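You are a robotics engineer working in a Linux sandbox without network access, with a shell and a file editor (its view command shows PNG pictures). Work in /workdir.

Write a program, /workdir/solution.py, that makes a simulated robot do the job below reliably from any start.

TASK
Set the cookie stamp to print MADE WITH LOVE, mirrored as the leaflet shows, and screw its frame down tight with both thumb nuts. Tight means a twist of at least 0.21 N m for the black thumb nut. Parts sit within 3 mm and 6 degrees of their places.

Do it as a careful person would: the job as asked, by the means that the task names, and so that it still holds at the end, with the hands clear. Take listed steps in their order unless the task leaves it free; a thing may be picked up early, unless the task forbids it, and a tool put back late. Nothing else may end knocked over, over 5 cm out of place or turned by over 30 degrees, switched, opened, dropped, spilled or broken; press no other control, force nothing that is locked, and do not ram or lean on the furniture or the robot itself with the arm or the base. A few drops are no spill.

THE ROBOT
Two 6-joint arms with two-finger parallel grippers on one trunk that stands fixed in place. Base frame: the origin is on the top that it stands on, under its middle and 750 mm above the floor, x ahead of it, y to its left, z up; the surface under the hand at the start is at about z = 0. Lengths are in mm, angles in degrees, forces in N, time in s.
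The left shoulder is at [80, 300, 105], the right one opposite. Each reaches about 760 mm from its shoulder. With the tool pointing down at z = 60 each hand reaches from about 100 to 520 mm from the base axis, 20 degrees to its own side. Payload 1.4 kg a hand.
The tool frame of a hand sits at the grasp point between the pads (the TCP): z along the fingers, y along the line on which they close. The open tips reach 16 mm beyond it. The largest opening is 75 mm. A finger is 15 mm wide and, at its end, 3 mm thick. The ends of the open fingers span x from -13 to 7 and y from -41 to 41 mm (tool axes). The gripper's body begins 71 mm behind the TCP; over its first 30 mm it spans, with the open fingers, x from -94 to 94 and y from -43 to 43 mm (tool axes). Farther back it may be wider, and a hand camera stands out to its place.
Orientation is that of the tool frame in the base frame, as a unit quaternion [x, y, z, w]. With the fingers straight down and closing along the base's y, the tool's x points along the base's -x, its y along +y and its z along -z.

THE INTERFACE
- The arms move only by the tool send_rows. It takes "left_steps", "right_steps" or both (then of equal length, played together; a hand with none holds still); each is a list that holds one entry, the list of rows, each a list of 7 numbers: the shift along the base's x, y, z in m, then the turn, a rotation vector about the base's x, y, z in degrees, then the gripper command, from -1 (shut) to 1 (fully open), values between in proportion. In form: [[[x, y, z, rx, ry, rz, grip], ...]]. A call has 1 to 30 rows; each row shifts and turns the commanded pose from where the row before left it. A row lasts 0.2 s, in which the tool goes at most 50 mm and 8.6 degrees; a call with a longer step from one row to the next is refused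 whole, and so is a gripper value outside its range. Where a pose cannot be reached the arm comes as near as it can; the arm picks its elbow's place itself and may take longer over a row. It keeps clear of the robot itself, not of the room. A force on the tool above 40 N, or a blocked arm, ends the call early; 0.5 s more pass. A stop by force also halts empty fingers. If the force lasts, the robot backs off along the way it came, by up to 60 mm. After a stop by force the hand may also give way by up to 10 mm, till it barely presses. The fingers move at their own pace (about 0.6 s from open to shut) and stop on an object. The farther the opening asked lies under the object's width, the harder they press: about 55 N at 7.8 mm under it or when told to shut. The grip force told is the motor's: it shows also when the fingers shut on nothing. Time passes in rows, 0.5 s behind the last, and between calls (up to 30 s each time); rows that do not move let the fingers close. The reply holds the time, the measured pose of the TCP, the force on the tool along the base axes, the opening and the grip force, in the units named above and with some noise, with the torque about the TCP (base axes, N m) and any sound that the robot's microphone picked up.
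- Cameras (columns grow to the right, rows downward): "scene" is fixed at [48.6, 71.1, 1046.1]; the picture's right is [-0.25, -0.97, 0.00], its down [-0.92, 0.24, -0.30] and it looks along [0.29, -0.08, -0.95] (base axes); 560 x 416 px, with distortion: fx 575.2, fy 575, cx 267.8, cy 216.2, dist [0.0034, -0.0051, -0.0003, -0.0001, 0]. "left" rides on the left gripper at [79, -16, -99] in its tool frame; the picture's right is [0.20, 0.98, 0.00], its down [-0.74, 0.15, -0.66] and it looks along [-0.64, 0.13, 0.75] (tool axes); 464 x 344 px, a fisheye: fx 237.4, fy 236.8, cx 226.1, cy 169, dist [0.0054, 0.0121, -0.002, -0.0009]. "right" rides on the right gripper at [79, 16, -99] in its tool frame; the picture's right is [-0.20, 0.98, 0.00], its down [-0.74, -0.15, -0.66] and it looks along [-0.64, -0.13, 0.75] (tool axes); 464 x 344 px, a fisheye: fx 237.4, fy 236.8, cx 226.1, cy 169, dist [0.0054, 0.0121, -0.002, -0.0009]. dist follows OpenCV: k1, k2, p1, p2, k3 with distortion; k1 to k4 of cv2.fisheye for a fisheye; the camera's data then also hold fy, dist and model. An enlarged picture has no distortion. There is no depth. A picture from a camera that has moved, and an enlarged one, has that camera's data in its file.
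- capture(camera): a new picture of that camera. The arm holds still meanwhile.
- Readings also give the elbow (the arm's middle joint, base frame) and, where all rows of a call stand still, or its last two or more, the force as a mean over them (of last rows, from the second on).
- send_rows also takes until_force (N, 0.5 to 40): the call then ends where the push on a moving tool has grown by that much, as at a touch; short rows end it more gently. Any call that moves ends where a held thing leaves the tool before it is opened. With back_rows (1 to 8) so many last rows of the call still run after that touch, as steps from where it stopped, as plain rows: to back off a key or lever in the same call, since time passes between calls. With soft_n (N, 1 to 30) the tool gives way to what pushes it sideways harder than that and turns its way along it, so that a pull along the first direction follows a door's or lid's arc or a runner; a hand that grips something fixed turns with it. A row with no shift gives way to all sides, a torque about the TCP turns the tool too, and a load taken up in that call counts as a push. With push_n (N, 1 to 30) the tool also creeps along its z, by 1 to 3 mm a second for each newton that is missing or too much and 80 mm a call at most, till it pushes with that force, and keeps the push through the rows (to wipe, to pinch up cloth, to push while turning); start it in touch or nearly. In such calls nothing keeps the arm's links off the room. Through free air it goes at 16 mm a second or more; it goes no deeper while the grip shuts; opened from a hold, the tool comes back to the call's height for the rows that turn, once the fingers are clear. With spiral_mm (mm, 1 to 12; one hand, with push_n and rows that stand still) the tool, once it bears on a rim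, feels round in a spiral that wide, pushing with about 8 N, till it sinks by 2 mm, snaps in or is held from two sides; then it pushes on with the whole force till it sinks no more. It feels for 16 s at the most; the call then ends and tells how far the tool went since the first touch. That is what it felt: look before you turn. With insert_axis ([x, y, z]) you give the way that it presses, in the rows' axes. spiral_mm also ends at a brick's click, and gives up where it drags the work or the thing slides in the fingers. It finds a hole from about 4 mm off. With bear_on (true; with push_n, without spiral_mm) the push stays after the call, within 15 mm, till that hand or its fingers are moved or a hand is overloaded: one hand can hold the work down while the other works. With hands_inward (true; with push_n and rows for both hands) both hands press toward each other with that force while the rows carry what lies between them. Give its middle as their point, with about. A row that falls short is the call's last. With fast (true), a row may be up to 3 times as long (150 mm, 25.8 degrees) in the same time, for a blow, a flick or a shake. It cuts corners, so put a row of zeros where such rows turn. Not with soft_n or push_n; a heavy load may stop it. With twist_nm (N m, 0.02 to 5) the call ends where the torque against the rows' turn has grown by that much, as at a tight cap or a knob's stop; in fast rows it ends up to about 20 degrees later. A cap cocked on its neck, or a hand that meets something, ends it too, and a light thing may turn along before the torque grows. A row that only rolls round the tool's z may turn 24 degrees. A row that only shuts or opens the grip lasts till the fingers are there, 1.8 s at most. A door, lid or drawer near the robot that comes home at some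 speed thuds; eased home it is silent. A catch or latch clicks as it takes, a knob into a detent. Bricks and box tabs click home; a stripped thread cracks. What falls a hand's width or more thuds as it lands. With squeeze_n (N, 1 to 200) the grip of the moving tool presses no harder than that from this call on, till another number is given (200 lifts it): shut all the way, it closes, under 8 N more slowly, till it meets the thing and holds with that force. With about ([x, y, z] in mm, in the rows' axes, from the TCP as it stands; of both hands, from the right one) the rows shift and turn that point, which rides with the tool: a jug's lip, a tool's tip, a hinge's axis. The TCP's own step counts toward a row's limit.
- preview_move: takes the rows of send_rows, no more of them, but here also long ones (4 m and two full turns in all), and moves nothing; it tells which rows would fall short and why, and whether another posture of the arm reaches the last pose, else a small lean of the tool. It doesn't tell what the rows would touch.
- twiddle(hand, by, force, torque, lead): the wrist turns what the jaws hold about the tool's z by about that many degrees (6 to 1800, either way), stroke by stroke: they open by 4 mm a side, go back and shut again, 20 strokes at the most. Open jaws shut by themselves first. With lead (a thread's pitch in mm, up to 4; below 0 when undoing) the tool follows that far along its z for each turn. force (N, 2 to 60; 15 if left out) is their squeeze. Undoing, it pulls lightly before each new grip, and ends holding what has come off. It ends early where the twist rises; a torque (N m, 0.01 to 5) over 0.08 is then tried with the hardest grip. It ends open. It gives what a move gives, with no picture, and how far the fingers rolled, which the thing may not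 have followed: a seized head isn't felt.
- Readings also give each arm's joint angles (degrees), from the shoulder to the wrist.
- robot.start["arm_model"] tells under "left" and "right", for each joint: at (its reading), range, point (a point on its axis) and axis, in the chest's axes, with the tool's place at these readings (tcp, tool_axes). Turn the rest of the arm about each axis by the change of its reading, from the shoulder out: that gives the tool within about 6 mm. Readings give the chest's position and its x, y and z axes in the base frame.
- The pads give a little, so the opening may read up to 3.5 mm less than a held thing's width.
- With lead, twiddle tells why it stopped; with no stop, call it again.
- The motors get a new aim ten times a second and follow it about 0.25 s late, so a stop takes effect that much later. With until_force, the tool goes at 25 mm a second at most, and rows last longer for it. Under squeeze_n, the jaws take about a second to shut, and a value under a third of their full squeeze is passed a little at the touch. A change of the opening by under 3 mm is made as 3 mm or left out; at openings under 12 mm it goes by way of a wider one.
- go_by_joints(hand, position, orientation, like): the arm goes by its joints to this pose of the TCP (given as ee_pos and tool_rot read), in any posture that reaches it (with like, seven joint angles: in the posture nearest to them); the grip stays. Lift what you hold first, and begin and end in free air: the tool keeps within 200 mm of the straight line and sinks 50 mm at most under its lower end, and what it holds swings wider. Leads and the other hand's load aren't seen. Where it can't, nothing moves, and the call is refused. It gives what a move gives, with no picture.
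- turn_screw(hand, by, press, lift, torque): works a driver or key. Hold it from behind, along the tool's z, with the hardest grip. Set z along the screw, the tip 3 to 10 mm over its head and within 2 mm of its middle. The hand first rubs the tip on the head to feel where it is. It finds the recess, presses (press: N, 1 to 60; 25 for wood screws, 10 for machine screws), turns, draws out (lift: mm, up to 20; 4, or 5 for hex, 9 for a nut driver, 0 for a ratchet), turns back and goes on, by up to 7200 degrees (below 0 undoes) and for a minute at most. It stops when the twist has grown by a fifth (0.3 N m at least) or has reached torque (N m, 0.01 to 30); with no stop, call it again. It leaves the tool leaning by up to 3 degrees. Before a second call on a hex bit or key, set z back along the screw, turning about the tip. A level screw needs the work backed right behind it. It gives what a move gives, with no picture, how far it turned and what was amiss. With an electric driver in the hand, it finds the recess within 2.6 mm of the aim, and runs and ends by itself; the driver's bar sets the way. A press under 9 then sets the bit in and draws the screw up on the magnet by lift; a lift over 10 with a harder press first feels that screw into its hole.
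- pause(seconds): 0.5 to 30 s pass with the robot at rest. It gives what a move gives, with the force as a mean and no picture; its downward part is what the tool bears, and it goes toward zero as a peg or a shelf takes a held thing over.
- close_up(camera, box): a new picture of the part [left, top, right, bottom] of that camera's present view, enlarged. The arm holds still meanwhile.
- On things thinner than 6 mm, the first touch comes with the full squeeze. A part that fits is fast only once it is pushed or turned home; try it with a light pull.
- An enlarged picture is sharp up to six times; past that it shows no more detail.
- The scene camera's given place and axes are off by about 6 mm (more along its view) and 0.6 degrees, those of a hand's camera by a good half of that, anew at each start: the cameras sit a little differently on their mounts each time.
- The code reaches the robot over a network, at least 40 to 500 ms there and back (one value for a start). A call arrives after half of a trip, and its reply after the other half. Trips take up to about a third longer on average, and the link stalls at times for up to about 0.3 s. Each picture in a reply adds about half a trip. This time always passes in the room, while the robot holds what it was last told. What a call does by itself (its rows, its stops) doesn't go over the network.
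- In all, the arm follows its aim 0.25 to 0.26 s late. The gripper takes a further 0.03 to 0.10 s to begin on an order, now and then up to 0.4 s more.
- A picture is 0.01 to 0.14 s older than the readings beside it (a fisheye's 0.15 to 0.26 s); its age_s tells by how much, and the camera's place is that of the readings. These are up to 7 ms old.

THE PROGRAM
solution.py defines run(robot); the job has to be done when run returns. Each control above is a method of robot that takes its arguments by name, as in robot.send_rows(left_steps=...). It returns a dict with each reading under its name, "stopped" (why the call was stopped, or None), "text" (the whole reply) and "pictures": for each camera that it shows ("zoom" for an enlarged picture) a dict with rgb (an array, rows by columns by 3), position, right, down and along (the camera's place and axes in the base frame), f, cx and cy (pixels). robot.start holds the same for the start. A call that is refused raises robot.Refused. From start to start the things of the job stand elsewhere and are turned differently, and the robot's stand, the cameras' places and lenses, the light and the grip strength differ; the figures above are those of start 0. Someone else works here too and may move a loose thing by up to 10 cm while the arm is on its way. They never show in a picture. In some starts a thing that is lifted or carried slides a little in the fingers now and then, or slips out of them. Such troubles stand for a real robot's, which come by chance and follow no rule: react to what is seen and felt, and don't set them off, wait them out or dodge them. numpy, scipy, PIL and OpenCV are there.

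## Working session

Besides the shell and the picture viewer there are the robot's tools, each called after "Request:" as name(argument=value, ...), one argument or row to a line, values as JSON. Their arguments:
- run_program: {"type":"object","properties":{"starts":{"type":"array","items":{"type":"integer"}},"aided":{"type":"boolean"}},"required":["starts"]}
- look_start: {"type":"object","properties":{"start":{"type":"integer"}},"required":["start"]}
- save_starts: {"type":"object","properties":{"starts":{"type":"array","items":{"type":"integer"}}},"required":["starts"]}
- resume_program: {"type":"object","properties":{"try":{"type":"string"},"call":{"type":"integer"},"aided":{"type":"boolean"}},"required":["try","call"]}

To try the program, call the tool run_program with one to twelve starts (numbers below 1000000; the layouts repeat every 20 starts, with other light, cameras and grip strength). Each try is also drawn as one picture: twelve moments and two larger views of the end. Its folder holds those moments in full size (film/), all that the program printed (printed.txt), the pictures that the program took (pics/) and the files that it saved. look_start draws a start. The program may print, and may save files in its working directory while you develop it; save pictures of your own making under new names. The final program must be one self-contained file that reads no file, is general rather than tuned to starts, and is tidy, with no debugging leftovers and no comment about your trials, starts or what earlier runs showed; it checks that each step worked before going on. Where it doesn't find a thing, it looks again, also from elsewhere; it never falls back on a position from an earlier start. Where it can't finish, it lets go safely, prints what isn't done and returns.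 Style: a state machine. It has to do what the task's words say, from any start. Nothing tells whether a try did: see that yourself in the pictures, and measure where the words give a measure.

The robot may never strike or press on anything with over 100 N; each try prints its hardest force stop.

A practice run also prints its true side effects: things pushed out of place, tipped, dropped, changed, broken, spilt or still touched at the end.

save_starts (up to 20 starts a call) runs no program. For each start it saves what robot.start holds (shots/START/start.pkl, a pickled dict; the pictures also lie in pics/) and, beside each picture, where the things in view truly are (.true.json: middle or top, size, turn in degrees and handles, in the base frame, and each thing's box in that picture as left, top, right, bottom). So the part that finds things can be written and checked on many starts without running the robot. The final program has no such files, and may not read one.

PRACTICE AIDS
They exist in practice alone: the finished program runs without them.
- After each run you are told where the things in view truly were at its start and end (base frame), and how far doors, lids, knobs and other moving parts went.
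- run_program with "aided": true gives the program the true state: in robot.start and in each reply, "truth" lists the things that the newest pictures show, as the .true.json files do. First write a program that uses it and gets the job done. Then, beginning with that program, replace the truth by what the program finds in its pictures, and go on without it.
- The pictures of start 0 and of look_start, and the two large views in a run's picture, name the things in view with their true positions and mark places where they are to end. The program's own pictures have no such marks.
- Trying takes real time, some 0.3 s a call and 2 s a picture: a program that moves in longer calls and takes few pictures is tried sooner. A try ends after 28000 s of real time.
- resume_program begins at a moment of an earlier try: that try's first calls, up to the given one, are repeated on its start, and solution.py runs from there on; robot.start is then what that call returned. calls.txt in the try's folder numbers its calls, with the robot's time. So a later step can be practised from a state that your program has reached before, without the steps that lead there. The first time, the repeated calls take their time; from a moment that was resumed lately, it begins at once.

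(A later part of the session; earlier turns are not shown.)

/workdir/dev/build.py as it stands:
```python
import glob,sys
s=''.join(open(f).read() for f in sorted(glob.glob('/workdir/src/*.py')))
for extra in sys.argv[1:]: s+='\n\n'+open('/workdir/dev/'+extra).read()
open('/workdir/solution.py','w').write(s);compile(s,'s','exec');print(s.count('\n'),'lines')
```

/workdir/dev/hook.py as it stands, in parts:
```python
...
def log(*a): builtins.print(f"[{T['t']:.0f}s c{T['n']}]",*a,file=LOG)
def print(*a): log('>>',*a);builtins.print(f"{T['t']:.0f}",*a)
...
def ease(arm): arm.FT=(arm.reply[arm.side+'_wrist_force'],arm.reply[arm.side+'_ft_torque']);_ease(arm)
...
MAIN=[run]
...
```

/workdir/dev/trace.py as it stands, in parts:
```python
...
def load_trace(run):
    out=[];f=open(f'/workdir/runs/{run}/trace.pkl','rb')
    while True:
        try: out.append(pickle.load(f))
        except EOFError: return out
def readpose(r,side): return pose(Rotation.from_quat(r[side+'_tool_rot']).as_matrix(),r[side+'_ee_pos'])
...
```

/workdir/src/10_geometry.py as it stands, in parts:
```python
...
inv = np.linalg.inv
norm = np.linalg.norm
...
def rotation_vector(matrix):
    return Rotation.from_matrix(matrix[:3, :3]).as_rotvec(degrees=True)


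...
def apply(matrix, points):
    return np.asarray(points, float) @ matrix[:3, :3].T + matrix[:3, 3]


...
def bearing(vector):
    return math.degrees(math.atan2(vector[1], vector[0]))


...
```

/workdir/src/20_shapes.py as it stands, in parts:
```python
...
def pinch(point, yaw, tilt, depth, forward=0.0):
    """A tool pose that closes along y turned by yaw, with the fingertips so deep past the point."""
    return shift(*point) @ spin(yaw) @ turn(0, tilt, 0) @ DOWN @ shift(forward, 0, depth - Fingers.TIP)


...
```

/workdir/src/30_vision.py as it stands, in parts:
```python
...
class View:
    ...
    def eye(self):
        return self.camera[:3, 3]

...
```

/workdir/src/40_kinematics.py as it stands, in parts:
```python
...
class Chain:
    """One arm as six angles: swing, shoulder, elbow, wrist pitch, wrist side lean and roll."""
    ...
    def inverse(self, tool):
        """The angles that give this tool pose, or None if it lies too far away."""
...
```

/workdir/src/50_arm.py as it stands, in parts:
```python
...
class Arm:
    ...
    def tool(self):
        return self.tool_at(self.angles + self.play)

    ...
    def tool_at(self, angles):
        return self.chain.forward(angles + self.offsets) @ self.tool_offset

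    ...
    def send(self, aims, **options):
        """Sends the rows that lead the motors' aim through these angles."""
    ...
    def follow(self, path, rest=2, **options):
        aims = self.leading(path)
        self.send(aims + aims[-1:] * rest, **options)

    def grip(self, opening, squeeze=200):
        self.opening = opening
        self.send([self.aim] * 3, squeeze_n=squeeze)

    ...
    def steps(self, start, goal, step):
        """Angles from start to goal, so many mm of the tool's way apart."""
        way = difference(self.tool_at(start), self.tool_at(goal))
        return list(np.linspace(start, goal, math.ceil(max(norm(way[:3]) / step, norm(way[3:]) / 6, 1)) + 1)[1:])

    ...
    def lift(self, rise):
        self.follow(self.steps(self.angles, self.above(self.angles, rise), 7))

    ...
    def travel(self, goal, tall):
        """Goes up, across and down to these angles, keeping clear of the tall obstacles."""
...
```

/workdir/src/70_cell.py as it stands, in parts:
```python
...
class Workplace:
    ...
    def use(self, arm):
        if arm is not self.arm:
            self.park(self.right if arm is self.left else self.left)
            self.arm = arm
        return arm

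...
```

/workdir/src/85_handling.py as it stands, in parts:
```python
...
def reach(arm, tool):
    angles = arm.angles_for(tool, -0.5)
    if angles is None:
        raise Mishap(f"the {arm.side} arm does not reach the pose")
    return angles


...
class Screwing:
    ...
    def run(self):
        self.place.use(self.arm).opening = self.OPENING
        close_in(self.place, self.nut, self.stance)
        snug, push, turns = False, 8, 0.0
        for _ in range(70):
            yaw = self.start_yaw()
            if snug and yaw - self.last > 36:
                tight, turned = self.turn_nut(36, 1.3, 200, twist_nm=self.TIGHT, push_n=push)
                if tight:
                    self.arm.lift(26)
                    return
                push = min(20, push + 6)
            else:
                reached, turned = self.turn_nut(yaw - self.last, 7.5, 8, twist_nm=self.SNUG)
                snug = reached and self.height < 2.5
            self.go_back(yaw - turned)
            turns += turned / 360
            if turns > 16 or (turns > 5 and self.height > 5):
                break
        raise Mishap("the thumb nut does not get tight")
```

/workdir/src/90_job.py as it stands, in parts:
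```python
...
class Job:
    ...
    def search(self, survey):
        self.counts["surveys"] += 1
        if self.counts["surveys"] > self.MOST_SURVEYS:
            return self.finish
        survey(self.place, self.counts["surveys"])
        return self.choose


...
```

```bash
cd /workdir && awk -F'[[s]' '$2>=805 && $2<=845' runs/016_start5/log.txt | cut -c1-135; python - <<'E'
import sys; sys.path.insert(0,'/workdir/dev')
from trace import *
tr=load_trace('016_start5');ch=Chain(tr[0][2],'left')
for i in range(436,451):
    n,k,r=tr[i]
    if n=='send_rows':
        T=readpose(r,'left');print(i,T[:3,3],'z',T[:3,2],'x',T[:3,0],ch.inverse(T).round(),r['left_finger_gap'])
E
python dev/show.py a.png 016_start5:150,151,152,155
```

```text
[805s c432]     fit#148 tile with its letter hidden 0.58/190 [187.3 -21.3   8.6] yaw 61.1 lean 4.8
[805s c432]     fit#149 tile with its letter hidden 0.96/464 [185.1 -30.4  10.9] yaw -31.2 lean 90.1
[805s c432] STATE 432
[805s c432] PICK tile with its letter hidden [185.1 -30.4  10.9] 75 left (18.0, [-0.21, -0.46, -0.86]) cpu 28
[816s c434]     settle left [-0.3 -0.5  0.3  0.4  0.1  0. ] F [ 0.7 -2.   0.2]
[816s c435]     fit#150 tile with its letter hidden 0.96/147 [183.5 -31.   10.2] yaw -142.0 lean 90.9
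[821s c437]     settle left [-0.5 -2.5  0.9  0.  -0.2  0.2] F [ 0.6 -0.8  0.4]
[825s c438]     settle left [-1.3 -0.2 -0.6  0.1 -0.   0.2] F [-0.3 -0.2 -0.6]
[826s c439]     grip (0, 25) 17.3 tool [188.8 -21.2  23.9] F [-0.1 -0.4  0.8]
[829s c441]     fit#151 tile with its letter hidden 0.78/90 [185.1 -30.7  45.2] yaw -131.0 lean 99.3
[829s c441]     held vs grasp [ 1.7 -0.  -1.5  2.3 -8.4  0.8]
[836s c443]     settle left [-0.9 -0.3 -0.2  0.3 -0.   0.2] F [ 1.1 -0.1  0.2]
[840s c445]     settle left [-0.2 -1.4  1.1  0.2 -0.1  0.2] F [-1.1  0.4 -0.2]
[842s c447]     touch_down above aim 5.6
[844s c448]     grip (27,) 27.4 tool [186.6 -23.   25.7] F [ 0.2 -0.6  0.7]
437 [190.8 -14.   21.1] z [-0.25 -0.45 -0.86] x [ 0.38  0.77 -0.51] [-60. -80. 105.  48. -26. -52.] 27.4
438 [193.5 -14.6  22.6] z [-0.25 -0.44 -0.86] x [ 0.38  0.77 -0.51] [-60. -80. 105.  48. -26. -52.] 27.4
439 [193.7 -14.5  22.6] z [-0.25 -0.44 -0.86] x [ 0.38  0.77 -0.51] [-60. -80. 105.  48. -26. -52.] 17.3
440 [194.5 -15.5  56. ] z [-0.25 -0.44 -0.86] x [ 0.38  0.77 -0.51] [-60. -82.  99.  56. -26. -53.] 17.3
442 [190.1 -16.1  59.7] z [-0.16 -0.33 -0.93] x [ 0.42  0.83 -0.37] [-65. -80.  94.  62. -17. -50.] 17.3
443 [191.  -16.3  47.9] z [-0.16 -0.33 -0.93] x [ 0.43  0.83 -0.37] [-65. -79.  96.  59. -17. -50.] 17.3
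445 [191.2 -16.   24.4] z [-0.16 -0.34 -0.93] x [ 0.42  0.83 -0.37] [-65. -78. 100.  53. -17. -50.] 17.3
446 [190.9 -16.1  23.9] z [-0.16 -0.34 -0.93] x [ 0.43  0.83 -0.37] [-65. -78. 100.  53. -17. -50.] 17.3
447 [190.5 -16.3  24.5] z [-0.16 -0.34 -0.93] x [ 0.42  0.82 -0.37] [-65. -78. 100.  53. -17. -50.] 17.3
448 [190.8 -16.2  24.6] z [-0.16 -0.34 -0.93] x [ 0.42  0.82 -0.37] [-65. -78. 100.  53. -17. -50.] 27.4
449 [191.3 -17.1  52.1] z [-0.16 -0.34 -0.93] x [ 0.43  0.82 -0.38] [-65. -80.  96.  59. -17. -50.] 27.4
450 [173.4 -36.3  76.8] z [-0.01  0.   -1.  ] x [ 0.73  0.68 -0.01] [-77. -66.  73.  84.  -1. -60.] 27.4
```

View /workdir/view/a.png

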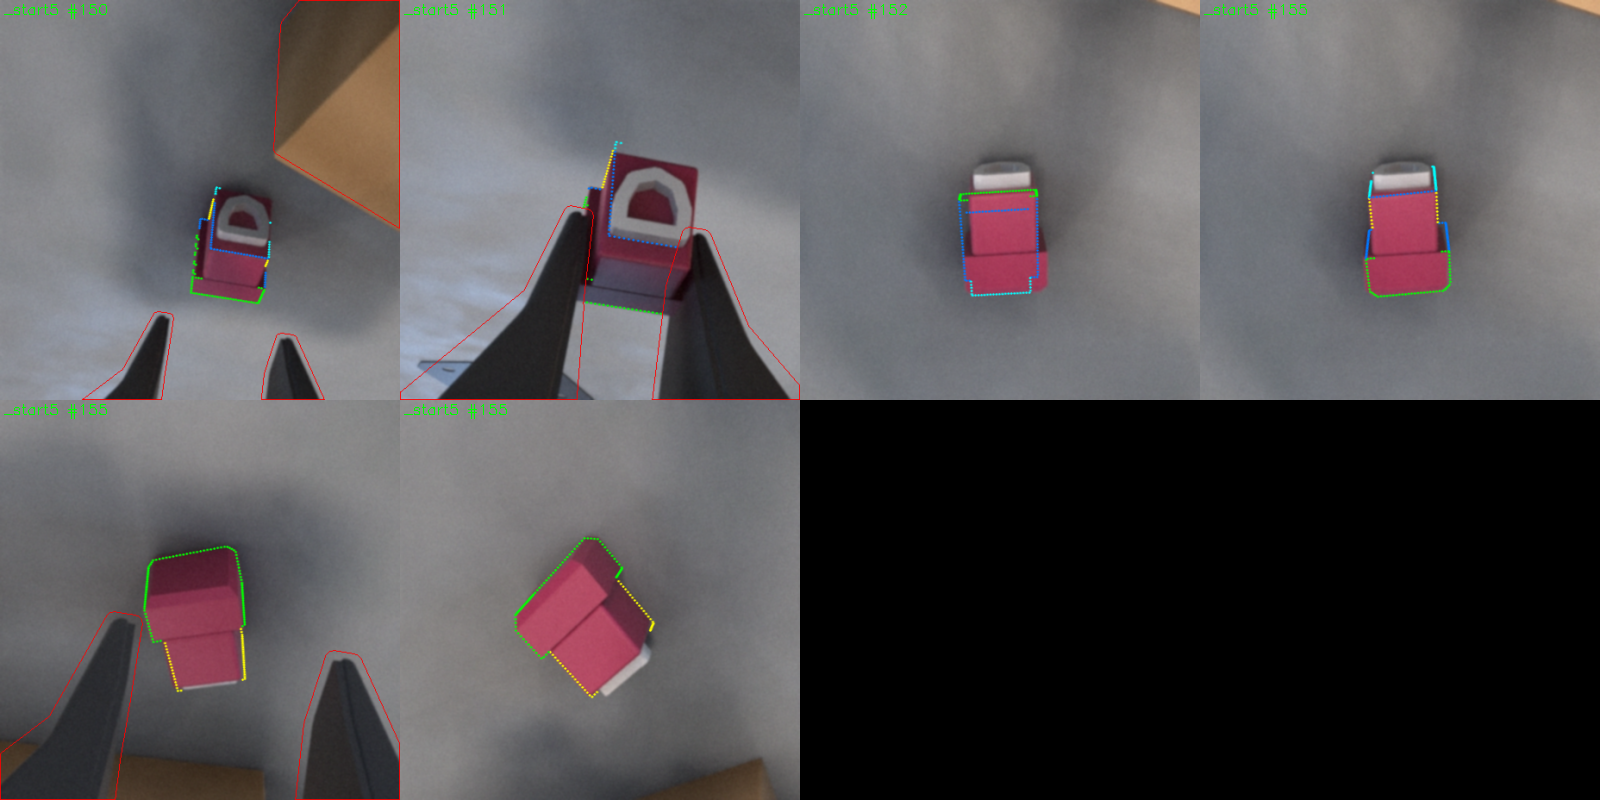

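```bash
cd /workdir && awk -F'[[s]' '$2>=3281 && $2<=3330' runs/016_start6/log.txt | grep -v "settle\|held vs" | cut -c1-110 | head -24; echo; awk -F'[[s]' '$2>=1380 && $2<=1430' runs/016_start6/log.txt | grep -v "settle" | cut -c1-120 | tail -8; echo;  awk -F'[[s]' '$2>=2660 && $2<=2980' runs/016_start1/log.txt | grep  "STROKE\|settle\|Setb\|grip" | grep -v "grip (40" | sed 's/twist_nm/tw/;s/push_n/p/' | cut -c1-140 | tail -34
```

```text
[3281s c1706]     fit#625 block 0.99/356 [424.9 -53.6  28.6] yaw -98.5 lean 0.4
[3281s c1707]     fit#626 tile L 0.77/185 [385.6 -82.2  20.7] yaw -98.6 lean 0.3
[3281s c1707] >> The tile L is on the block.
[3281s c1707]   RESULT tile L [ 1.9 -0.6  1.2  0.1 -0.1 -0.1]
[3281s c1707] STATE 1707
[3287s c1709]     fit#627 block 1.00/313 [425.4 -53.4  29. ] yaw -98.5 lean 0.2
[3287s c1711]     fit#628 tile E 0.89/238 [463.8 -27.6  21.4] yaw -98.7 lean 0.7
[3287s c1712]     fit#629 tile D 0.90/231 [460.4 -48.7  20.7] yaw -98.5 lean 0.6
[3287s c1713]     fit#630 tile A 0.88/197 [457.7 -69.4  19.6] yaw -98.5 lean 0.9
[3287s c1714]     fit#631 tile M 0.91/210 [454.6 -90.5  18.9] yaw -98.4 lean 1.6
[3287s c1715]     fit#632 tile H 0.91/213 [429.5 -24.6  23.1] yaw 81.5 lean 0.9
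[3287s c1716]     fit#633 tile T 0.89/178 [426.9 -44.2  22.2] yaw -97.3 lean 0.6
[3287s c1717]     fit#634 tile I 0.94/149 [423.5 -65.4  21.8] yaw 82.5 lean 0.0
[3287s c1718]     fit#635 tile M 0.94/214 [420.1 -86.   20.1] yaw 81.7 lean 0.4
[3287s c1719]     fit#636 tile E 0.84/227 [396.4 -18.5  21. ] yaw -98.0 lean 0.7
[3287s c1720]     fit#637 tile V 0.94/195 [393.  -37.7  18.9] yaw -98.6 lean 1.1
[3287s c1721]     fit#638 tile O 0.86/228 [390.1 -59.6  20.4] yaw 81.9 lean 0.6
[3287s c1722]     fit#639 tile L 0.87/159 [386.1 -81.1  18.8] yaw -98.3 lean 0.7
[3287s c1722] STATE 1722
[3287s c1722] PICK tile H [429.5 -24.6  23.1] 23 left (13.7, [-0.06, -0.35, -0.93]) cpu 90
[3310s c1727]     fit#640 block 0.94/385 [423.5 -54.3  29.1] yaw -98.9 lean 0.3
[3310s c1728]     fit#641 tile H 0.91/182 [428.6 -23.8  19.1] yaw 80.9 lean 1.1
[3321s c1731]     grip (0, 25) 13.3 tool [428.4 -19.5  48.4] F [ 1.  -0.3 -0.8]
[3323s c1733]     fit#642 tile H 0.73/130 [428.4 -19.2  60.1] yaw 82.2 lean 1.1

[1417s c707]     held vs grasp [ 9.6  2.7 -7.  -8.3 42.5 10.9]
[1417s c708]     fit#266 block 0.98/455 [426.  -55.3  27.3] yaw -99.0 lean 0.1
[1422s c710]     fit#267 tile D 0.65/110 [460.9 -56.1  26.2] yaw -100.8 lean 0.8
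[1422s c710]     held vs grasp [15.2  3.1 -9.8 -7.4 43.3 12. ]
[1422s c711]     fit#268 block 0.77/192 [425.2 -57.5  26. ] yaw -99.0 lean 0.5
[1426s c713]     fit#269 tile D 0.35/110 [463.8 -58.2  29.9] yaw -106.0 lean 23.2
[1426s c713] >> Setback: the tile D is not seen in the fingers.
[1428s c714]     grip (0, 25) 13.3 tool [460.1 -60.2  58.1] F [1.7 0.4 0.1]

[2700s c1382]     grip (0, 8) 24.2 tool [329.  -27.6  54. ] F [ 2.9 -4.6  0.7]
[2712s c1385]   STROKE 180 of 181 False h 2.2 {'tw': 0.15} [1.9, -3.6, 1.6] [-0.12, 0.01, 0.06] block -126.3 [ 274.7 -102. ]
[2722s c1389]     grip (0, 8) 24.2 tool [328.6 -27.1  54.5] F [ 2.7 -4.5 -0.5]
[2734s c1392]   STROKE 179 of 180 False h 1.7 {'tw': 0.15} [2.3, -4.0, 1.3] [-0.13, 0.03, 0.07] block -126.3 [ 274.6 -101.9]
[2744s c1396]     grip (0, 8) 24.2 tool [327.5 -27.6  52.9] F [ 3.2 -5.   1.2]
[2757s c1399]   STROKE 180 of 181 False h 1.9 {'tw': 0.15} [1.1, -3.2, 1.9] [-0.19, 0.01, 0.08] block -126.3 [ 274.4 -101.4]
[2767s c1403]     grip (0, 8) 24.2 tool [326.9 -27.5  54.2] F [ 0.2 -2.3  0.5]
[2776s c1406]   STROKE 111 of 180 True h 0.9 {'tw': 0.15} [0.0, 1.6, 0.4] [0.05, 0.1, -0.04] block -126.1 [ 274.6 -102. ]
[2786s c1411]     settle left [ 2.5 -1.1  2.9 -0.4  0.4 -1.8] F [-0.6  1.5 -1.6]
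[2791s c1414]     settle left [-0.5  0.   0.8 -0.2  0.1 -0. ] F [ 0.3 -1.9  0.1]
[2793s c1415]     grip (0, 200) 23.4 tool [327.4 -27.5  52. ] F [ 3.5 -3.6  0.3]
[2802s c1418]   STROKE 30 of 36 False h 1.2 {'tw': 0.36, 'p': 8} [-3.5, 4.8, 6.7] [0.05, 0.21, 0.87] block -126.4 [ 272.4 -101.9]
[2813s c1423]     settle left [ 2.7  0.2 23.8 -0.8  1.9  7.1] F [-1.8  3.9  0.5]
[2818s c1426]     settle left [ 0.5 -0.8  5.   0.   0.6  3.3] F [-0.4  0.7  3. ]
[2822s c1427]     settle left [ 1.4 -0.3  5.2  0.2  0.5  2. ] F [-1.6  2.2  1.3]
[2826s c1428]     settle left [ 1.1 -1.2  4.8  0.1  0.6  1.4] F [ 1.4 -1.4  3.6]
[2830s c1429]     settle left [ 2.1  0.6  4.5 -0.1  0.6  1. ] F [0.1 1.  0.6]
[2834s c1430]     settle left [ 1.2  0.5  4.7 -0.1  0.2  0.8] F [-0.6  1.4  0.2]
[2834s c1430] >> Setback: the fingers do not get around the thumb nut.
[2867s c1440]     settle left [-0.3 -3.4  6.4  0.1  0.3  0.5] F [ 0.7 -1.8  0.9]
[2871s c1443]     settle left [ 0.3 -0.8 -0.3  0.4  0.   0.1] F [ 1.3 -1.8  1.2]
[2874s c1444]     grip (0, 8) 24.2 tool [327.7 -28.4  52.6] F [ 0.1 -0.4 -0.5]
[2878s c1447]   STROKE 8 of 168 True h 0.0 {'tw': 0.15} [3.8, -2.9, 3.9] [0.0, 0.02, -0.07] block -126.6 [ 272.4 -102.6]
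[2882s c1451]     grip (0, 200) 24.2 tool [328.7 -27.7  55. ] F [ 4.6 -3.7  0. ]
[2891s c1454] >> Setback: the left arm stopped in row 1 (left hand): the force on the tool passed its limit at 40 N (the readings are from a
[2939s c1468]     settle left [ 3.3 -0.7  5.5 -0.7  0.9 -0.8] F [ 1.  -0.9 -0.1]
[2944s c1471]     settle left [-0.8 -0.1 -2.6  0.3 -0.5  0.4] F [ 0.   1.1 -1.3]
[2947s c1472]     settle left [-0.5 -0.9  0.3  0.1 -0.2  0.2] F [-2.4  2.1 -0.3]
[2950s c1473]     grip (0, 8) 24.2 tool [326.2 -29.1  53.3] F [ 0.1 -0.1  0.8]
[2954s c1476]   STROKE 7 of 140 True h 1.0 {'tw': 0.15} [2.7, -2.2, 2.4] [-0.06, 0.02, -0.01] block -133.0 [262.6 -96.7]
[2962s c1481]     settle left [ 4.1  0.   5.7 -0.3  0.9 -3.3] F [-1.4  1.1 -0.2]
[2966s c1484]     settle left [ 0.9  0.8 -0.   0.3 -0.1  0. ] F [-2.3  2.4 -1.5]
[2968s c1485]     grip (0, 200) 23.4 tool [327.  -28.5  54.8] F [-2.6  1.4 -0.7]
[2975s c1488]   STROKE 3 of 36 True h 1.5 {'tw': 0.36, 'p': 8} [0.1, -0.8, 1.1] [0.15, 0.06, 0.04] block -133.0 [264.  -95.7]
```

```bash
cd /workdir && awk -F'[[s]' '$2>=1154 && $2<=1422' runs/016_start6/log.txt | grep -v "settle\|block" | cut -c1-125 | tail -36
```

```text
[1339s c656]     fit#237 tile D 0.66/114 [464.2 -44.1  33.1] yaw -98.4 lean 3.1
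[1339s c656]     held vs grasp [-3.5 -1.2  5.  -0.4  3.5 -0.2]
[1344s c659]     fit#239 tile D 0.67/118 [460.8 -55.5  39.5] yaw -98.2 lean 2.4
[1344s c659]     held vs grasp [-3.3 -1.2  5.1 -0.4  4.   0. ]
[1348s c662]     fit#241 tile D 0.67/106 [463.1 -49.6  35.1] yaw -98.2 lean 0.8
[1348s c662]     held vs grasp [-3.2 -1.2  5.1 -0.6  4.6 -0.1]
[1348s c663]     lined up [ 0.9  0.2  0.  -0.3 -0.5 -0.3]
[1353s c665]     touch_down above aim 5.1
[1359s c668]     fit#243 tile D 0.73/109 [461.9 -50.   48.6] yaw -99.3 lean 0.7
[1359s c668]     held vs grasp [-3.4 -1.3  5.  -0.1  4.1  0.4]
[1363s c671]     fit#245 tile D 0.68/117 [459.1 -54.3  39.7] yaw -98.2 lean 2.8
[1363s c671]     held vs grasp [-3.1 -1.3  5.  -0.1  5.   0.1]
[1368s c674]     fit#247 tile D 0.66/102 [462.6 -49.1  35.6] yaw -97.8 lean 0.5
[1368s c674]     held vs grasp [-3.  -1.3  5.  -0.2  5.  -0.2]
[1372s c677]     held vs grasp [-2.9 -1.3  5.1  0.1  5.6  0.1]
[1376s c680]     fit#250 tile D 0.67/91 [462.5 -53.7  39.8] yaw -99.6 lean 1.0
[1376s c680]     held vs grasp [ 0.1  0.  -1.8  0.3  6.3  0.7]
[1381s c683]     fit#252 tile D 0.64/107 [461.4 -52.3  27.9] yaw -98.3 lean 0.7
[1381s c683]     held vs grasp [ 0.6 -0.   0.1 -0.   6.7  0. ]
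[1385s c686]     held vs grasp [ 0.7 -0.   0.2  0.   6.8  0.2]
[1389s c689]     fit#255 tile D 0.69/102 [461.7 -51.   30.4] yaw -99.1 lean 0.7
[1389s c689]     held vs grasp [ 0.7 -0.1  0.2  0.1  6.9  0.2]
[1389s c690]     lined up [ 0.7 -0.3 -0.   0.3 -0.3 -0. ]
[1394s c692]     touch_down above aim 6.4
[1400s c695]     fit#257 tile D 0.70/92 [459.3 -56.7  52.6] yaw -100.0 lean 16.5
[1400s c695]     held vs grasp [ 4.2  0.9 -5.4  0.5 23.2  1. ]
[1404s c698]     fit#259 tile D 0.71/63 [461.3 -46.6  38. ] yaw -101.4 lean 5.3
[1404s c698]     held vs grasp [ 1.4  2.1 -4.9 -2.6 25.8  5.6]
[1408s c701]     fit#261 tile D 0.71/45 [461.7 -51.3  34.7] yaw -100.1 lean 0.7
[1408s c701]     held vs grasp [ 2.9  3.2 -6.6 -2.5 26.1  6.9]
[1413s c704]     fit#263 tile D 0.71/65 [463.6 -49.   38.4] yaw -99.7 lean 5.3
[1413s c704]     held vs grasp [ 1.3  2.9 -6.3 -7.9 25.9 10.4]
[1417s c707]     fit#265 tile D 0.77/98 [463.6 -57.2  26.3] yaw -101.6 lean 16.2
[1417s c707]     held vs grasp [ 9.6  2.7 -7.  -8.3 42.5 10.9]
[1422s c710]     fit#267 tile D 0.65/110 [460.9 -56.1  26.2] yaw -100.8 lean 0.8
[1422s c710]     held vs grasp [15.2  3.1 -9.8 -7.4 43.3 12. ]
```

```bash
cd /workdir && python dev/show.py a.png 016_start6:237,243,252,255,257,261,265,269
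```

```text
(no output)
```

View /workdir/view/a.png

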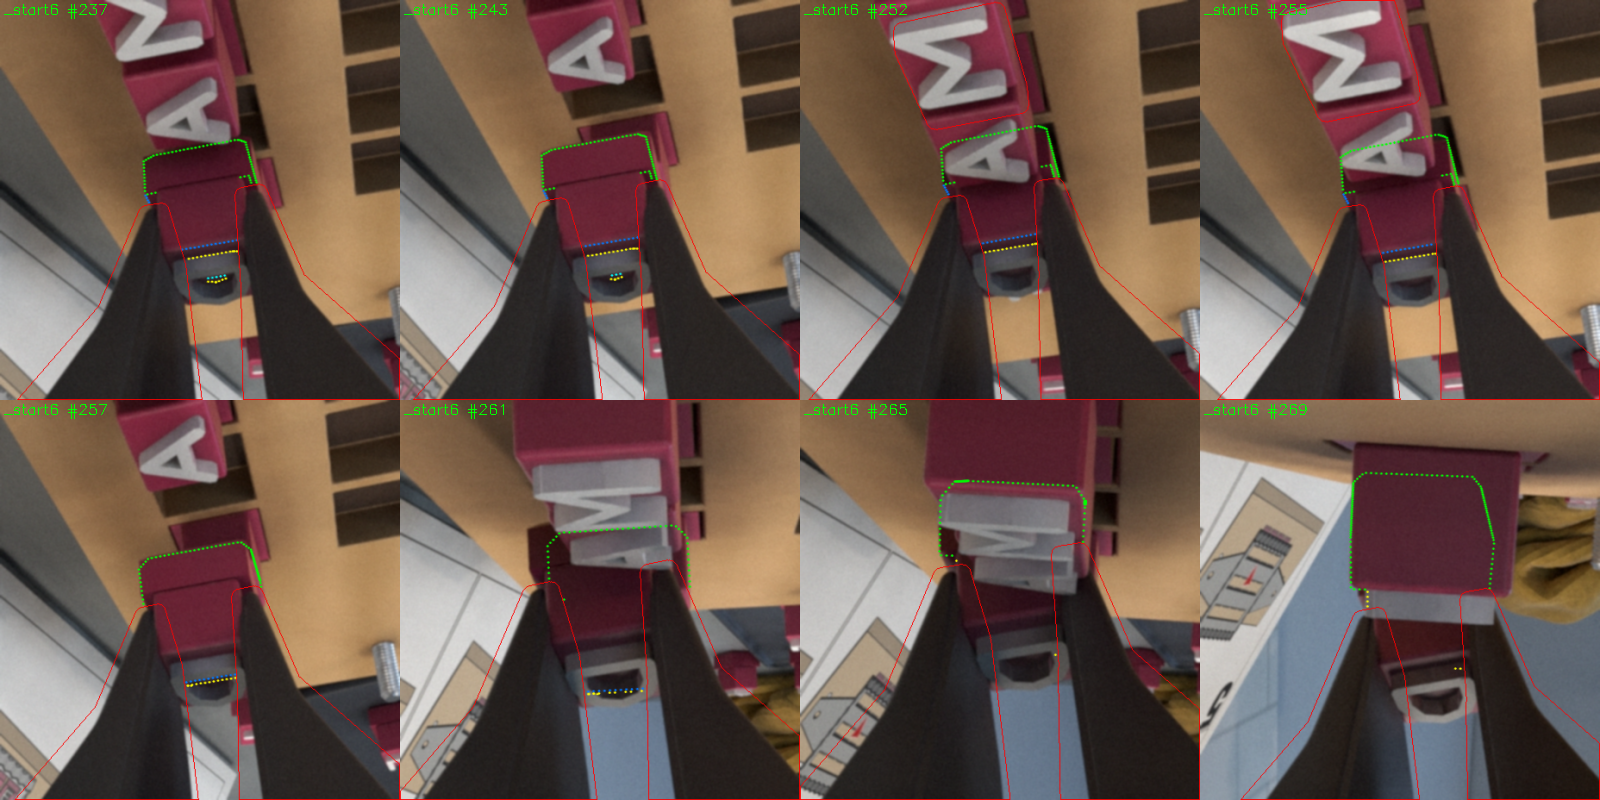

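```bash
cd /workdir && for k in 1 5 9; do echo "== $k"; grep "fit.* frame\|RESULT frame" runs/016_start$k/log.txt | head -14 | sed 's/^\[\([0-9]*\)s[^]]*\] */\1 /;s/frame//' | cut -c1-90; done; awk -F'[[s]' '$2>=4956 && $2<=4993' runs/016_start5/log.txt | grep -v settle | cut -c1-110; python - <<'E'
import re,numpy as np
for k in (1,3,5,6,9):
    prev=None;out=[]
    for l in open(f'/workdir/runs/016_start{k}/log.txt'):
        if 'PICK' in l: prev=None
        if 'held vs' in l:
            v=np.array(re.search(r'grasp \[(.*)\]',l)[1].split(),float)
            if prev is not None and np.linalg.norm((v-prev)[:3])>1.6: out.append((v-prev)[[0,2,4]].round(1).tolist())
            prev=v
    print(k,len(out),out[:9])
E
```

```text
== 1
195 fit#47  1.00/570 [ 389.3 -376.9   10.6] yaw -94.3 lean 0.3
2140 fit#413  0.99/407 [ 387.8 -376.3   10.6] yaw -94.5 lean 1.7
2153 fit#414  0.96/401 [ 384.2 -375.7   42.1] yaw -94.3 lean 1.0
2162 fit#415  0.70/399 [ 271.  -101.2   63.7] yaw -123.9 lean 1.4
2166 fit#417  0.63/401 [275.7 -98.1  53.6] yaw -125.8 lean 1.4
2170 fit#419  0.69/399 [ 276. -102.   52.] yaw -125.2 lean 3.0
2190 fit#424  0.64/149 [ 273.  -100.7   35. ] yaw -125.1 lean 4.0
2224 fit#431  0.75/425 [ 273.4 -100.7   38.9] yaw -125.5 lean 3.8
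2232 fit#432  0.82/456 [ 273.3 -102.5   61.7] yaw -125.2 lean 4.3
2238 fit#433  0.76/462 [ 276.3 -103.4   61.5] yaw -125.8 lean 0.8
2261 fit#439  0.76/154 [ 273.1 -101.4   31. ] yaw -125.6 lean 1.6
2261 RESULT  [ 0.7  0.   0.5 -0.9 -0.8 -0.1]
== 5
193 fit#46  0.73/593 [ 429.1 -340.1    9.6] yaw 179.5 lean 1.1
2650 fit#418  0.92/418 [ 429.3 -339.7   10.5] yaw 179.5 lean 1.7
2662 fit#419  0.84/405 [ 426.3 -340.7   39.4] yaw 179.6 lean 1.6
2671 fit#420  0.87/416 [331.1 -20.2  56.2] yaw 129.4 lean 1.3
2703 fit#427  0.88/417 [333.2 -20.2  68.3] yaw 130.4 lean 1.5
2730 fit#434  0.58/180 [329.6 -20.2  29.9] yaw 130.7 lean 1.2
2730 RESULT  [ 0.3 -0.2  2.5 -0.9 -0.2  0.2]
4960 fit#692  0.69/416 [330.3 -20.   33.5] yaw 128.6 lean 3.6
4974 fit#696  0.73/343 [328.1 -20.7  37.9] yaw 129.8 lean 1.0
4992 fit#697  0.30/416 [333.5 -21.   51.6] yaw 130.0 lean 0.8
5034 fit#708  0.29/496 [562.3 -36.7  42. ] yaw -96.3 lean 10.6
5144 fit#725  0.16/542 [ 401.8 -347.8   41.3] yaw -91.5 lean 0.6
5148 fit#726  0.22/451 [ 566.5 -134.8   43.4] yaw -90.3 lean 5.6
5153 fit#727  0.08/403 [ 336.  -575.    41.7] yaw -160.6 lean 1.2
== 9
259 fit#56  1.00/575 [ 403.6 -311.5    9.6] yaw -86.8 lean 1.0
1400 fit#222  1.00/490 [ 402.3 -309.6    9.8] yaw -86.6 lean 0.4
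1414 fit#223  0.98/435 [ 398.7 -310.    40.9] yaw -86.9 lean 1.7
1426 fit#224  0.57/434 [299.5 -62.1  59.7] yaw 26.0 lean 1.5
1431 fit#226  0.68/432 [301.1 -59.5  51.9] yaw 26.6 lean 0.9
1445 fit#230  0.53/436 [300.  -59.5  48.7] yaw 26.6 lean 0.7
1450 fit#232  0.70/432 [300.1 -59.7  50. ] yaw 26.8 lean 0.9
1455 fit#234  0.57/433 [300.3 -59.8  52.3] yaw 26.3 lean 1.1
1466 fit#236  0.71/443 [299.  -60.7  65.7] yaw 25.7 lean 3.2
1470 fit#238  0.65/434 [301.4 -58.1  49.3] yaw 26.7 lean 1.3
1475 fit#240  0.73/434 [298.8 -59.2  51.2] yaw 26.6 lean 2.0
1480 fit#242  0.69/434 [300.7 -58.4  51.5] yaw 26.3 lean 1.2
1485 fit#244  0.66/435 [298.6 -60.1  48.7] yaw 26.5 lean 1.3
1502 fit#248  0.68/175 [296.8 -61.1  30.4] yaw 26.8 lean 1.3
[4956s c2279] >> The thumb nut is tight.
[4956s c2279] STATE 2279
[4960s c2281]     fit#691 block 1.00/210 [330.3 -20.4  27.2] yaw -51.7 lean 0.4
[4960s c2283]     fit#692 frame 0.69/416 [330.3 -20.   33.5] yaw 128.6 lean 3.6
[4960s c2284]     fit#693 thumb nut 0.77/188 [387.7 -92.8  44.2] yaw -175.9 lean 0.8
[4960s c2285]     fit#694 thumb nut 0.80/210 [272.8  52.8  43.7] yaw -175.1 lean 1.2
[4960s c2285] STATE 2285
[4960s c2285] PICK frame [330.3 -20.   33.5] 15 right (3, [0.06, -0.02, -1.0]) cpu 263
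[4974s c2289]     fit#695 block 0.94/154 [329.2 -20.   28.1] yaw -50.6 lean 0.8
[4974s c2290]     fit#696 frame 0.73/343 [328.1 -20.7  37.9] yaw 129.8 lean 1.0
[4990s c2294]     grip (0, 55) 2.4 tool [371.3  14.4  59.9] F [0.9 1.2 0.5]
[4992s c2296]     fit#697 frame 0.30/416 [333.5 -21.   51.6] yaw 130.0 lean 0.8
[4992s c2296] >> Setback: the frame is not seen in the fingers.
1 9 [[1.8, -4.3, -3.5], [-1.3, 3.3, 2.7], [8.1, -5.2, 13.3], [5.2, -6.4, 2.8], [-10.1, 4.1, -21.2], [-3.3, 7.3, 4.5], [0.7, -1.5, -0.6], [2.9, -5.6, -2.5], [-2.2, 4.1, 1.5]]
3 6 [[-3.6, 5.1, -2.5], [3.7, -3.7, 2.7], [0.5, 1.7, 4.1], [-0.5, -1.8, -4.1], [0.1, 3.1, 1.2], [-0.9, 1.8, 0.9]]
5 0 []
6 28 [[0.8, -2.0, -2.3], [1.0, -1.0, 1.3], [-3.8, 4.2, -2.6], [3.0, -6.9, 0.7], [0.5, 1.9, 0.4], [3.5, -5.6, 16.3], [-2.8, 0.5, 2.6], [1.5, -1.7, 0.3], [-1.6, 0.3, -0.2]]
9 2 [[-1.0, 2.1, 1.9], [7.1, -1.0, 15.9]]
```

```bash
cd /workdir && python dev/show.py a.png 016_start1:424,431,439 016_start5:692,434 016_start9:224,230 016_start18:42
```

```text
(no output)
```

View /workdir/view/a.png

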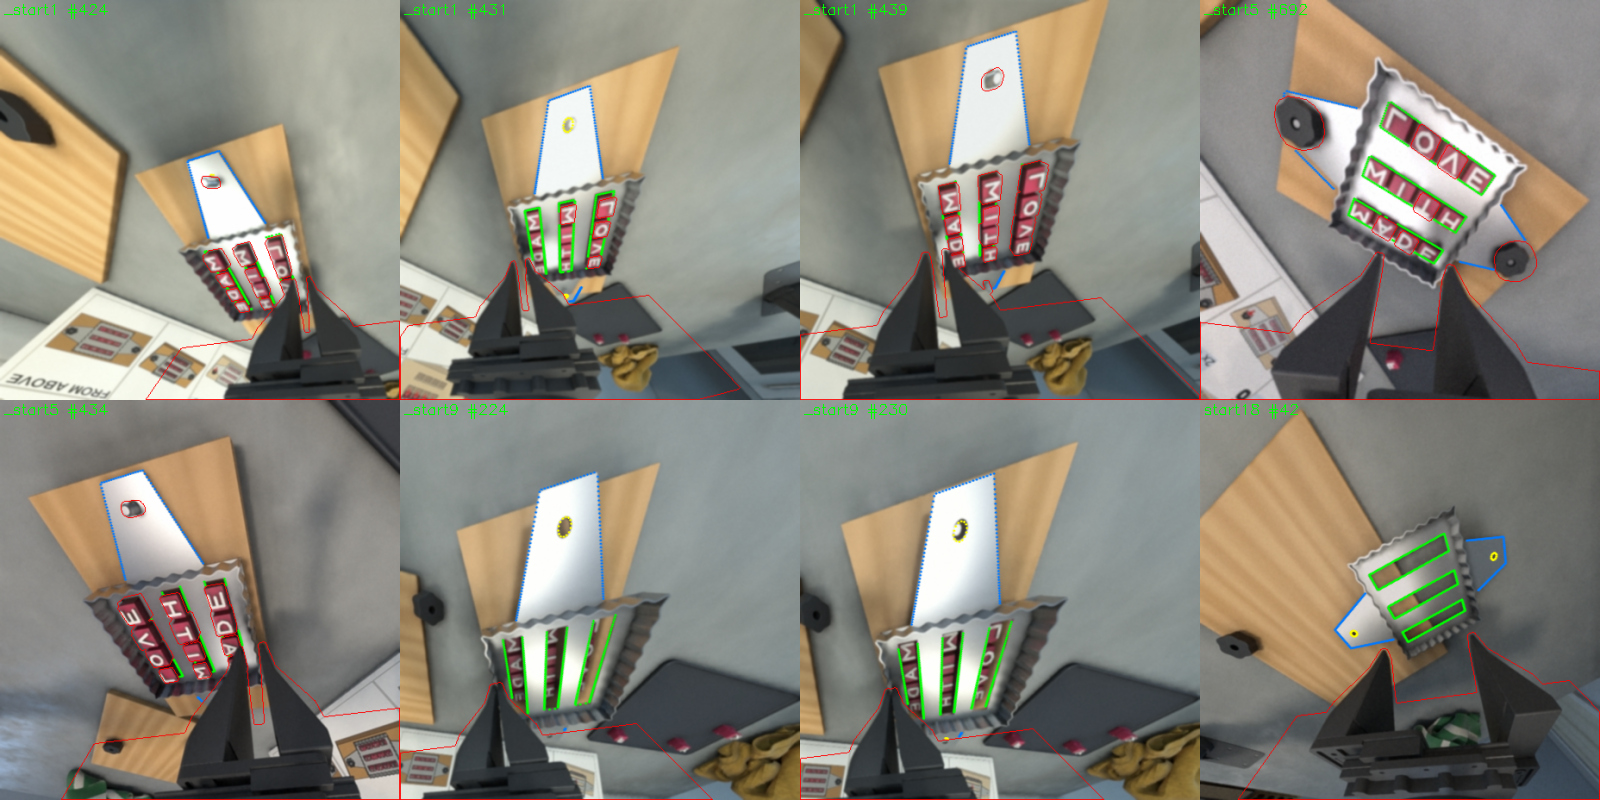

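```bash
cd /workdir
cat > dev/x6.py <<'E'
def jac(arm,q,point):
    T=arm.tool_at(q);J=[]
    for i in range(6):
        U=arm.tool_at(q+np.eye(6)[i]*.01)
        J.append(np.r_[(apply(U,point)-apply(T,point))/1000,np.radians(rotation_vector(U@inv(T)))]/np.radians(.01))
    return np.array(J).T
def x6(robot):
    p=Workplace(robot);K=np.array([80,80,80,10,10,10.])
    for arm,spot in((p.right,(430,-160)),(p.left,(170,40))):
        p.use(arm);arm.grip(0)
        yaw=bearing(np.array(spot)-arm.chain.foot)+90
        q=reach(arm,pinch((*spot,25),yaw,0,0));arm.travel(q,p.tall)
        arm.follow(arm.steps(arm.angles,reach(arm,pinch((*spot,-14),yaw,0,0)),3));arm.ease()
        q0=arm.angles.copy();J=jac(arm,q0,[0,0,16]);log('q0',q0,arm.tool[:3,3])
        def go(w):
            d=np.degrees(J.T@np.array(w,float)/K)
            arm.send([q0+d]*5);r=arm.reply
            W=np.r_[r[arm.side+'_wrist_force'],r[arm.side+'_ft_torque']]
            log(w,'lag',q0+d-arm.angles,'dq',arm.angles-q0,'F',W[:3],'tau',(jac(arm,arm.angles,[0,0,0]).T@W).round(2).tolist())
        for F in(4,8,12,16,20): go([0,0,-F,0,0,0])
        for fx,fy in((4,0),(-4,0),(0,4),(0,-4)): go([fx,fy,-20,0,0,0])
        go([0,0,-8,0,0,0]);go([0,0,0,0,0,0])
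        arm.lift(40)
MAIN[0]=x6
E
python dev/build.py hook.py x6.py
```

```text
2187 lines
```

Request:
run_program(
  starts=[3],
)

```text
start 3: the program ran to its end; ended at 90 s after 36 calls; force stops 0; side effects: none; picture: runs/017_start3/film.png
truly, at the start (base frame, mm): cookie stamp block middle [256.0, -96.0, 22.0], turned -177.0 degrees; letter m tile middle [445.0, 222.0, 16.0], turned 44.0 degrees; letter a tile middle [442.0, 186.0, 16.0], turned 11.0 degrees; letter d tile middle [330.0, 148.0, 16.0], turned 54.0 degrees; letter e tile middle [258.0, 166.0, 16.0], turned -133.0 degrees; letter m tile middle [420.0, 136.0, 16.0], turned -26.0 degrees; letter i tile middle [265.0, 326.0, 12.0], turned 140.0 degrees; letter t tile middle [318.0, 209.0, 16.0], turned -40.0 degrees; letter h tile middle [426.0, 271.0, 16.0], turned 84.0 degrees; letter l tile middle [249.0, 271.0, 16.0], turned 160.0 degrees; letter o tile middle [360.0, 197.0, 16.0], turned 165.0 degrees; letter v tile middle [242.0, 39.0, 12.0], turned 84.0 degrees; letter e tile middle [247.0, 181.0, 16.0], turned 49.0 degrees; fluted stamp frame middle [379.0, -353.0, 21.0], turned -87.0 degrees; black thumb nut middle [301.0, -424.0, 18.0], turned 92.0 degrees; black thumb nut middle [272.0, -264.0, 18.0], turned -179.0 degrees
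truly, at the end (base frame, mm): cookie stamp block middle [256.0, -96.0, 22.0], turned -177.0 degrees; letter m tile middle [445.0, 222.0, 16.0], turned 44.0 degrees; letter a tile middle [442.0, 186.0, 16.0], turned 11.0 degrees; letter d tile middle [330.0, 148.0, 16.0], turned 54.0 degrees; letter e tile middle [258.0, 166.0, 16.0], turned -133.0 degrees; letter m tile middle [420.0, 136.0, 16.0], turned -26.0 degrees; letter i tile middle [265.0, 326.0, 12.0], turned 140.0 degrees; letter t tile middle [318.0, 209.0, 16.0], turned -40.0 degrees; letter h tile middle [426.0, 271.0, 16.0], turned 84.0 degrees; letter l tile middle [249.0, 271.0, 16.0], turned 160.0 degrees; letter o tile middle [360.0, 197.0, 16.0], turned 165.0 degrees; letter e tile middle [247.0, 181.0, 16.0], turned 49.0 degrees; fluted stamp frame middle [379.0, -353.0, 21.0], turned -87.0 degrees; black thumb nut middle [301.0, -424.0, 18.0], turned 92.0 degrees; black thumb nut middle [272.0, -264.0, 18.0], turned -179.0 degrees; stamp parts board middle [342.0, -356.0, 5.0], turned -87.0 degrees
```

```bash
cd /workdir && cut -d']' -f2- runs/017_start3/log.txt | cut -c1-190
```

```text
     grip (0,) 0.0 tool [ 398.6 -294.6  124.8] F [-0.6 -0.2  0.3]
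 q0 [ 27.4 -58.6  76.   73.   -1.   83.2] [ 428.8 -161.6   14.9]
 [0, 0, -4, 0, 0, 0] lag [-0.   1.1  0.6 -0.2  1.  -0. ] dq [ 0.  -0.   0.1 -0.   0.1  0. ] F [ 0.8 -0.2  3.6] tau [-0.17, -1.37, -1.02, -0.1, -0.25, 0.04]
 [0, 0, -8, 0, 0, 0] lag [-0.   2.1  1.2 -0.3  1.9 -0. ] dq [ 0.   0.   0.2 -0.1  0.2  0. ] F [1.  0.2 7. ] tau [-0.08, -2.67, -1.93, -0.17, -0.34, 0.03]
 [0, 0, -12, 0, 0, 0] lag [ 0.   3.1  1.8 -0.4  2.9 -0. ] dq [-0.   0.   0.2 -0.1  0.3  0.1] F [ 0.2 -0.4 11.1] tau [-0.17, -4.13, -2.6, 0.07, -0.52, -0.0]
 [0, 0, -16, 0, 0, 0] lag [-0.   4.3  2.3 -0.5  4.  -0. ] dq [ 0.  -0.   0.4 -0.2  0.3  0. ] F [-0.4  0.3 14.8] tau [0.2, -5.44, -3.35, 0.19, -0.55, 0.01]
 [0, 0, -20, 0, 0, 0] lag [ 0.   5.2  3.  -0.8  5.  -0. ] dq [-0.   0.1  0.3 -0.1  0.4  0.1] F [-0.7 -0.2 17.9] tau [0.0, -6.58, -3.95, 0.29, -0.71, -0.06]
 [4, 0, -20, 0, 0, 0] lag [-0.2  4.9  2.4 -5.9  3.2  0.8] dq [-0.2  0.2  0.1 -0.1  0.3  0.2] F [-4.7  0.6 17.8] tau [0.9, -6.24, -2.9, 1.08, -0.31, -0.16]
 [-4, 0, -20, 0, 0, 0] lag [ 0.4  5.5  3.9  3.9  6.9 -1. ] dq [0.  0.1 0.3 0.5 0.4 0.1] F [ 1.7  0.8 19. ] tau [0.09, -7.32, -5.12, -0.42, -0.87, 0.09]
 [0, 4, -20, 0, 0, 0] lag [ 0.9  5.   2.7 -3.5  8.5  0.3] dq [ 0.2  0.2  0.2 -0.   0.6  0.1] F [-2.1 -4.8 18.2] tau [-1.44, -6.4, -2.96, 1.09, -1.36, -0.15]
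 [0, -4, -20, 0, 0, 0] lag [-0.9  5.3  3.6  1.5  1.6 -0.3] dq [-0.2  0.2  0.2  0.3  0.1 -0.1] F [-1.8  2.5 18.2] tau [1.17, -6.78, -4.15, 0.18, -0.22, -0.04]
 [0, 0, -8, 0, 0, 0] lag [-0.   2.1  1.2 -0.3  1.8 -0. ] dq [ 0.   0.1  0.1 -0.   0.3  0. ] F [-1.6 -0.9  6.8] tau [-0.1, -2.41, -1.06, 0.43, -0.29, -0.07]
 [0, 0, 0, 0, 0, 0] lag [ 0.1  0.  -0.   0.   0.  -0.1] dq [-0.1 -0.   0.  -0.  -0.   0.1] F [-1.  -1.4  0.1] tau [-0.36, 0.08, 0.44, 0.34, -0.13, -0.04]
     grip (0,) 0.0 tool [328.2 398.7 169.1] F [1.3 1.5 1.4]
 q0 [-57.8 -81.8 107.1  65.   -1.8  80.4] [166.2  39.6  19.4]
 [0, 0, -4, 0, 0, 0] lag [-0.1  0.8  0.5 -0.1  1.1  0. ] dq [ 0.1 -0.1  0.1 -0.1  0.  -0. ] F [-0.4 -0.3  2.9] tau [-0.13, -0.78, -0.69, -0.02, -0.22, 0.01]
 [0, 0, -8, 0, 0, 0] lag [-0.   1.5  1.2 -0.4  2.1  0. ] dq [ 0.   0.   0.1 -0.   0.1 -0. ] F [ 0.2 -0.8  7.2] tau [-0.04, -1.87, -1.81, -0.08, -0.44, 0.03]
 [0, 0, -12, 0, 0, 0] lag [-0.   2.2  1.7 -0.4  3.1 -0.1] dq [ 0.   0.   0.2 -0.2  0.3  0.1] F [ 0.3 -0.6 11.1] tau [0.0, -2.88, -2.63, -0.03, -0.57, 0.02]
 [0, 0, -16, 0, 0, 0] lag [-0.   2.8  2.4 -0.7  4.2 -0.1] dq [ 0.   0.1  0.1 -0.1  0.3  0.1] F [-0.9 -0.5 15.4] tau [-0.31, -3.96, -3.36, 0.14, -0.98, -0.02]
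 [0, 0, -20, 0, 0, 0] lag [-0.   3.6  2.9 -0.8  5.2  0. ] dq [ 0.   0.1  0.2 -0.2  0.4 -0. ] F [-0.7 -0.3 19. ] tau [-0.21, -4.87, -4.12, 0.19, -1.11, -0.0]
 [4, 0, -20, 0, 0, 0] lag [ 0.5  3.3  2.4 -3.9  8.7  0.4] dq [ 0.2  0.2  0.1 -0.2  0.4 -0. ] F [-4.5  1.6 18.4] tau [-0.97, -4.42, -2.73, 1.04, -1.43, -0.13]
 [-4, 0, -20, 0, 0, 0] lag [-0.5  3.7  3.5  1.8  1.9 -0.3] dq [-0.3  0.1  0.2  0.3  0.2 -0.1] F [ 3.1  1.1 17.5] tau [0.93, -4.59, -4.11, -0.05, -0.26, 0.01]
 [0, 4, -20, 0, 0, 0] lag [ 0.3  3.8  3.8  3.6  7.2 -0.9] dq [ 0.   0.1  0.2  0.3  0.6 -0. ] F [-1.  -2.2 18.7] tau [-0.52, -4.98, -4.62, -0.22, -1.35, 0.03]
 [0, -4, -20, 0, 0, 0] lag [-0.2  3.3  2.2 -5.7  3.2  0.8] dq [-0.1  0.2  0.1 -0.2  0.3  0.1] F [-1.4  4.1 16.1] tau [0.07, -3.74, -2.02, 1.19, -0.57, -0.19]
 [0, 0, -8, 0, 0, 0] lag [ 0.1  1.4  1.2 -0.4  2.1  0.1] dq [-0.1  0.   0.1 -0.   0.1 -0.1] F [ 1.4 -0.1  7.3] tau [0.31, -1.95, -1.89, -0.14, -0.23, -0.01]
 [0, 0, 0, 0, 0, 0] lag [ 0.2  0.   0.  -0.2 -0.  -0.2] dq [-0.2 -0.  -0.   0.2  0.   0.2] F [ 0.6  0.5 -0.3] tau [0.21, 0.09, 0.11, 0.03, 0.19, -0.01]
 END cpu 0.599139201
```

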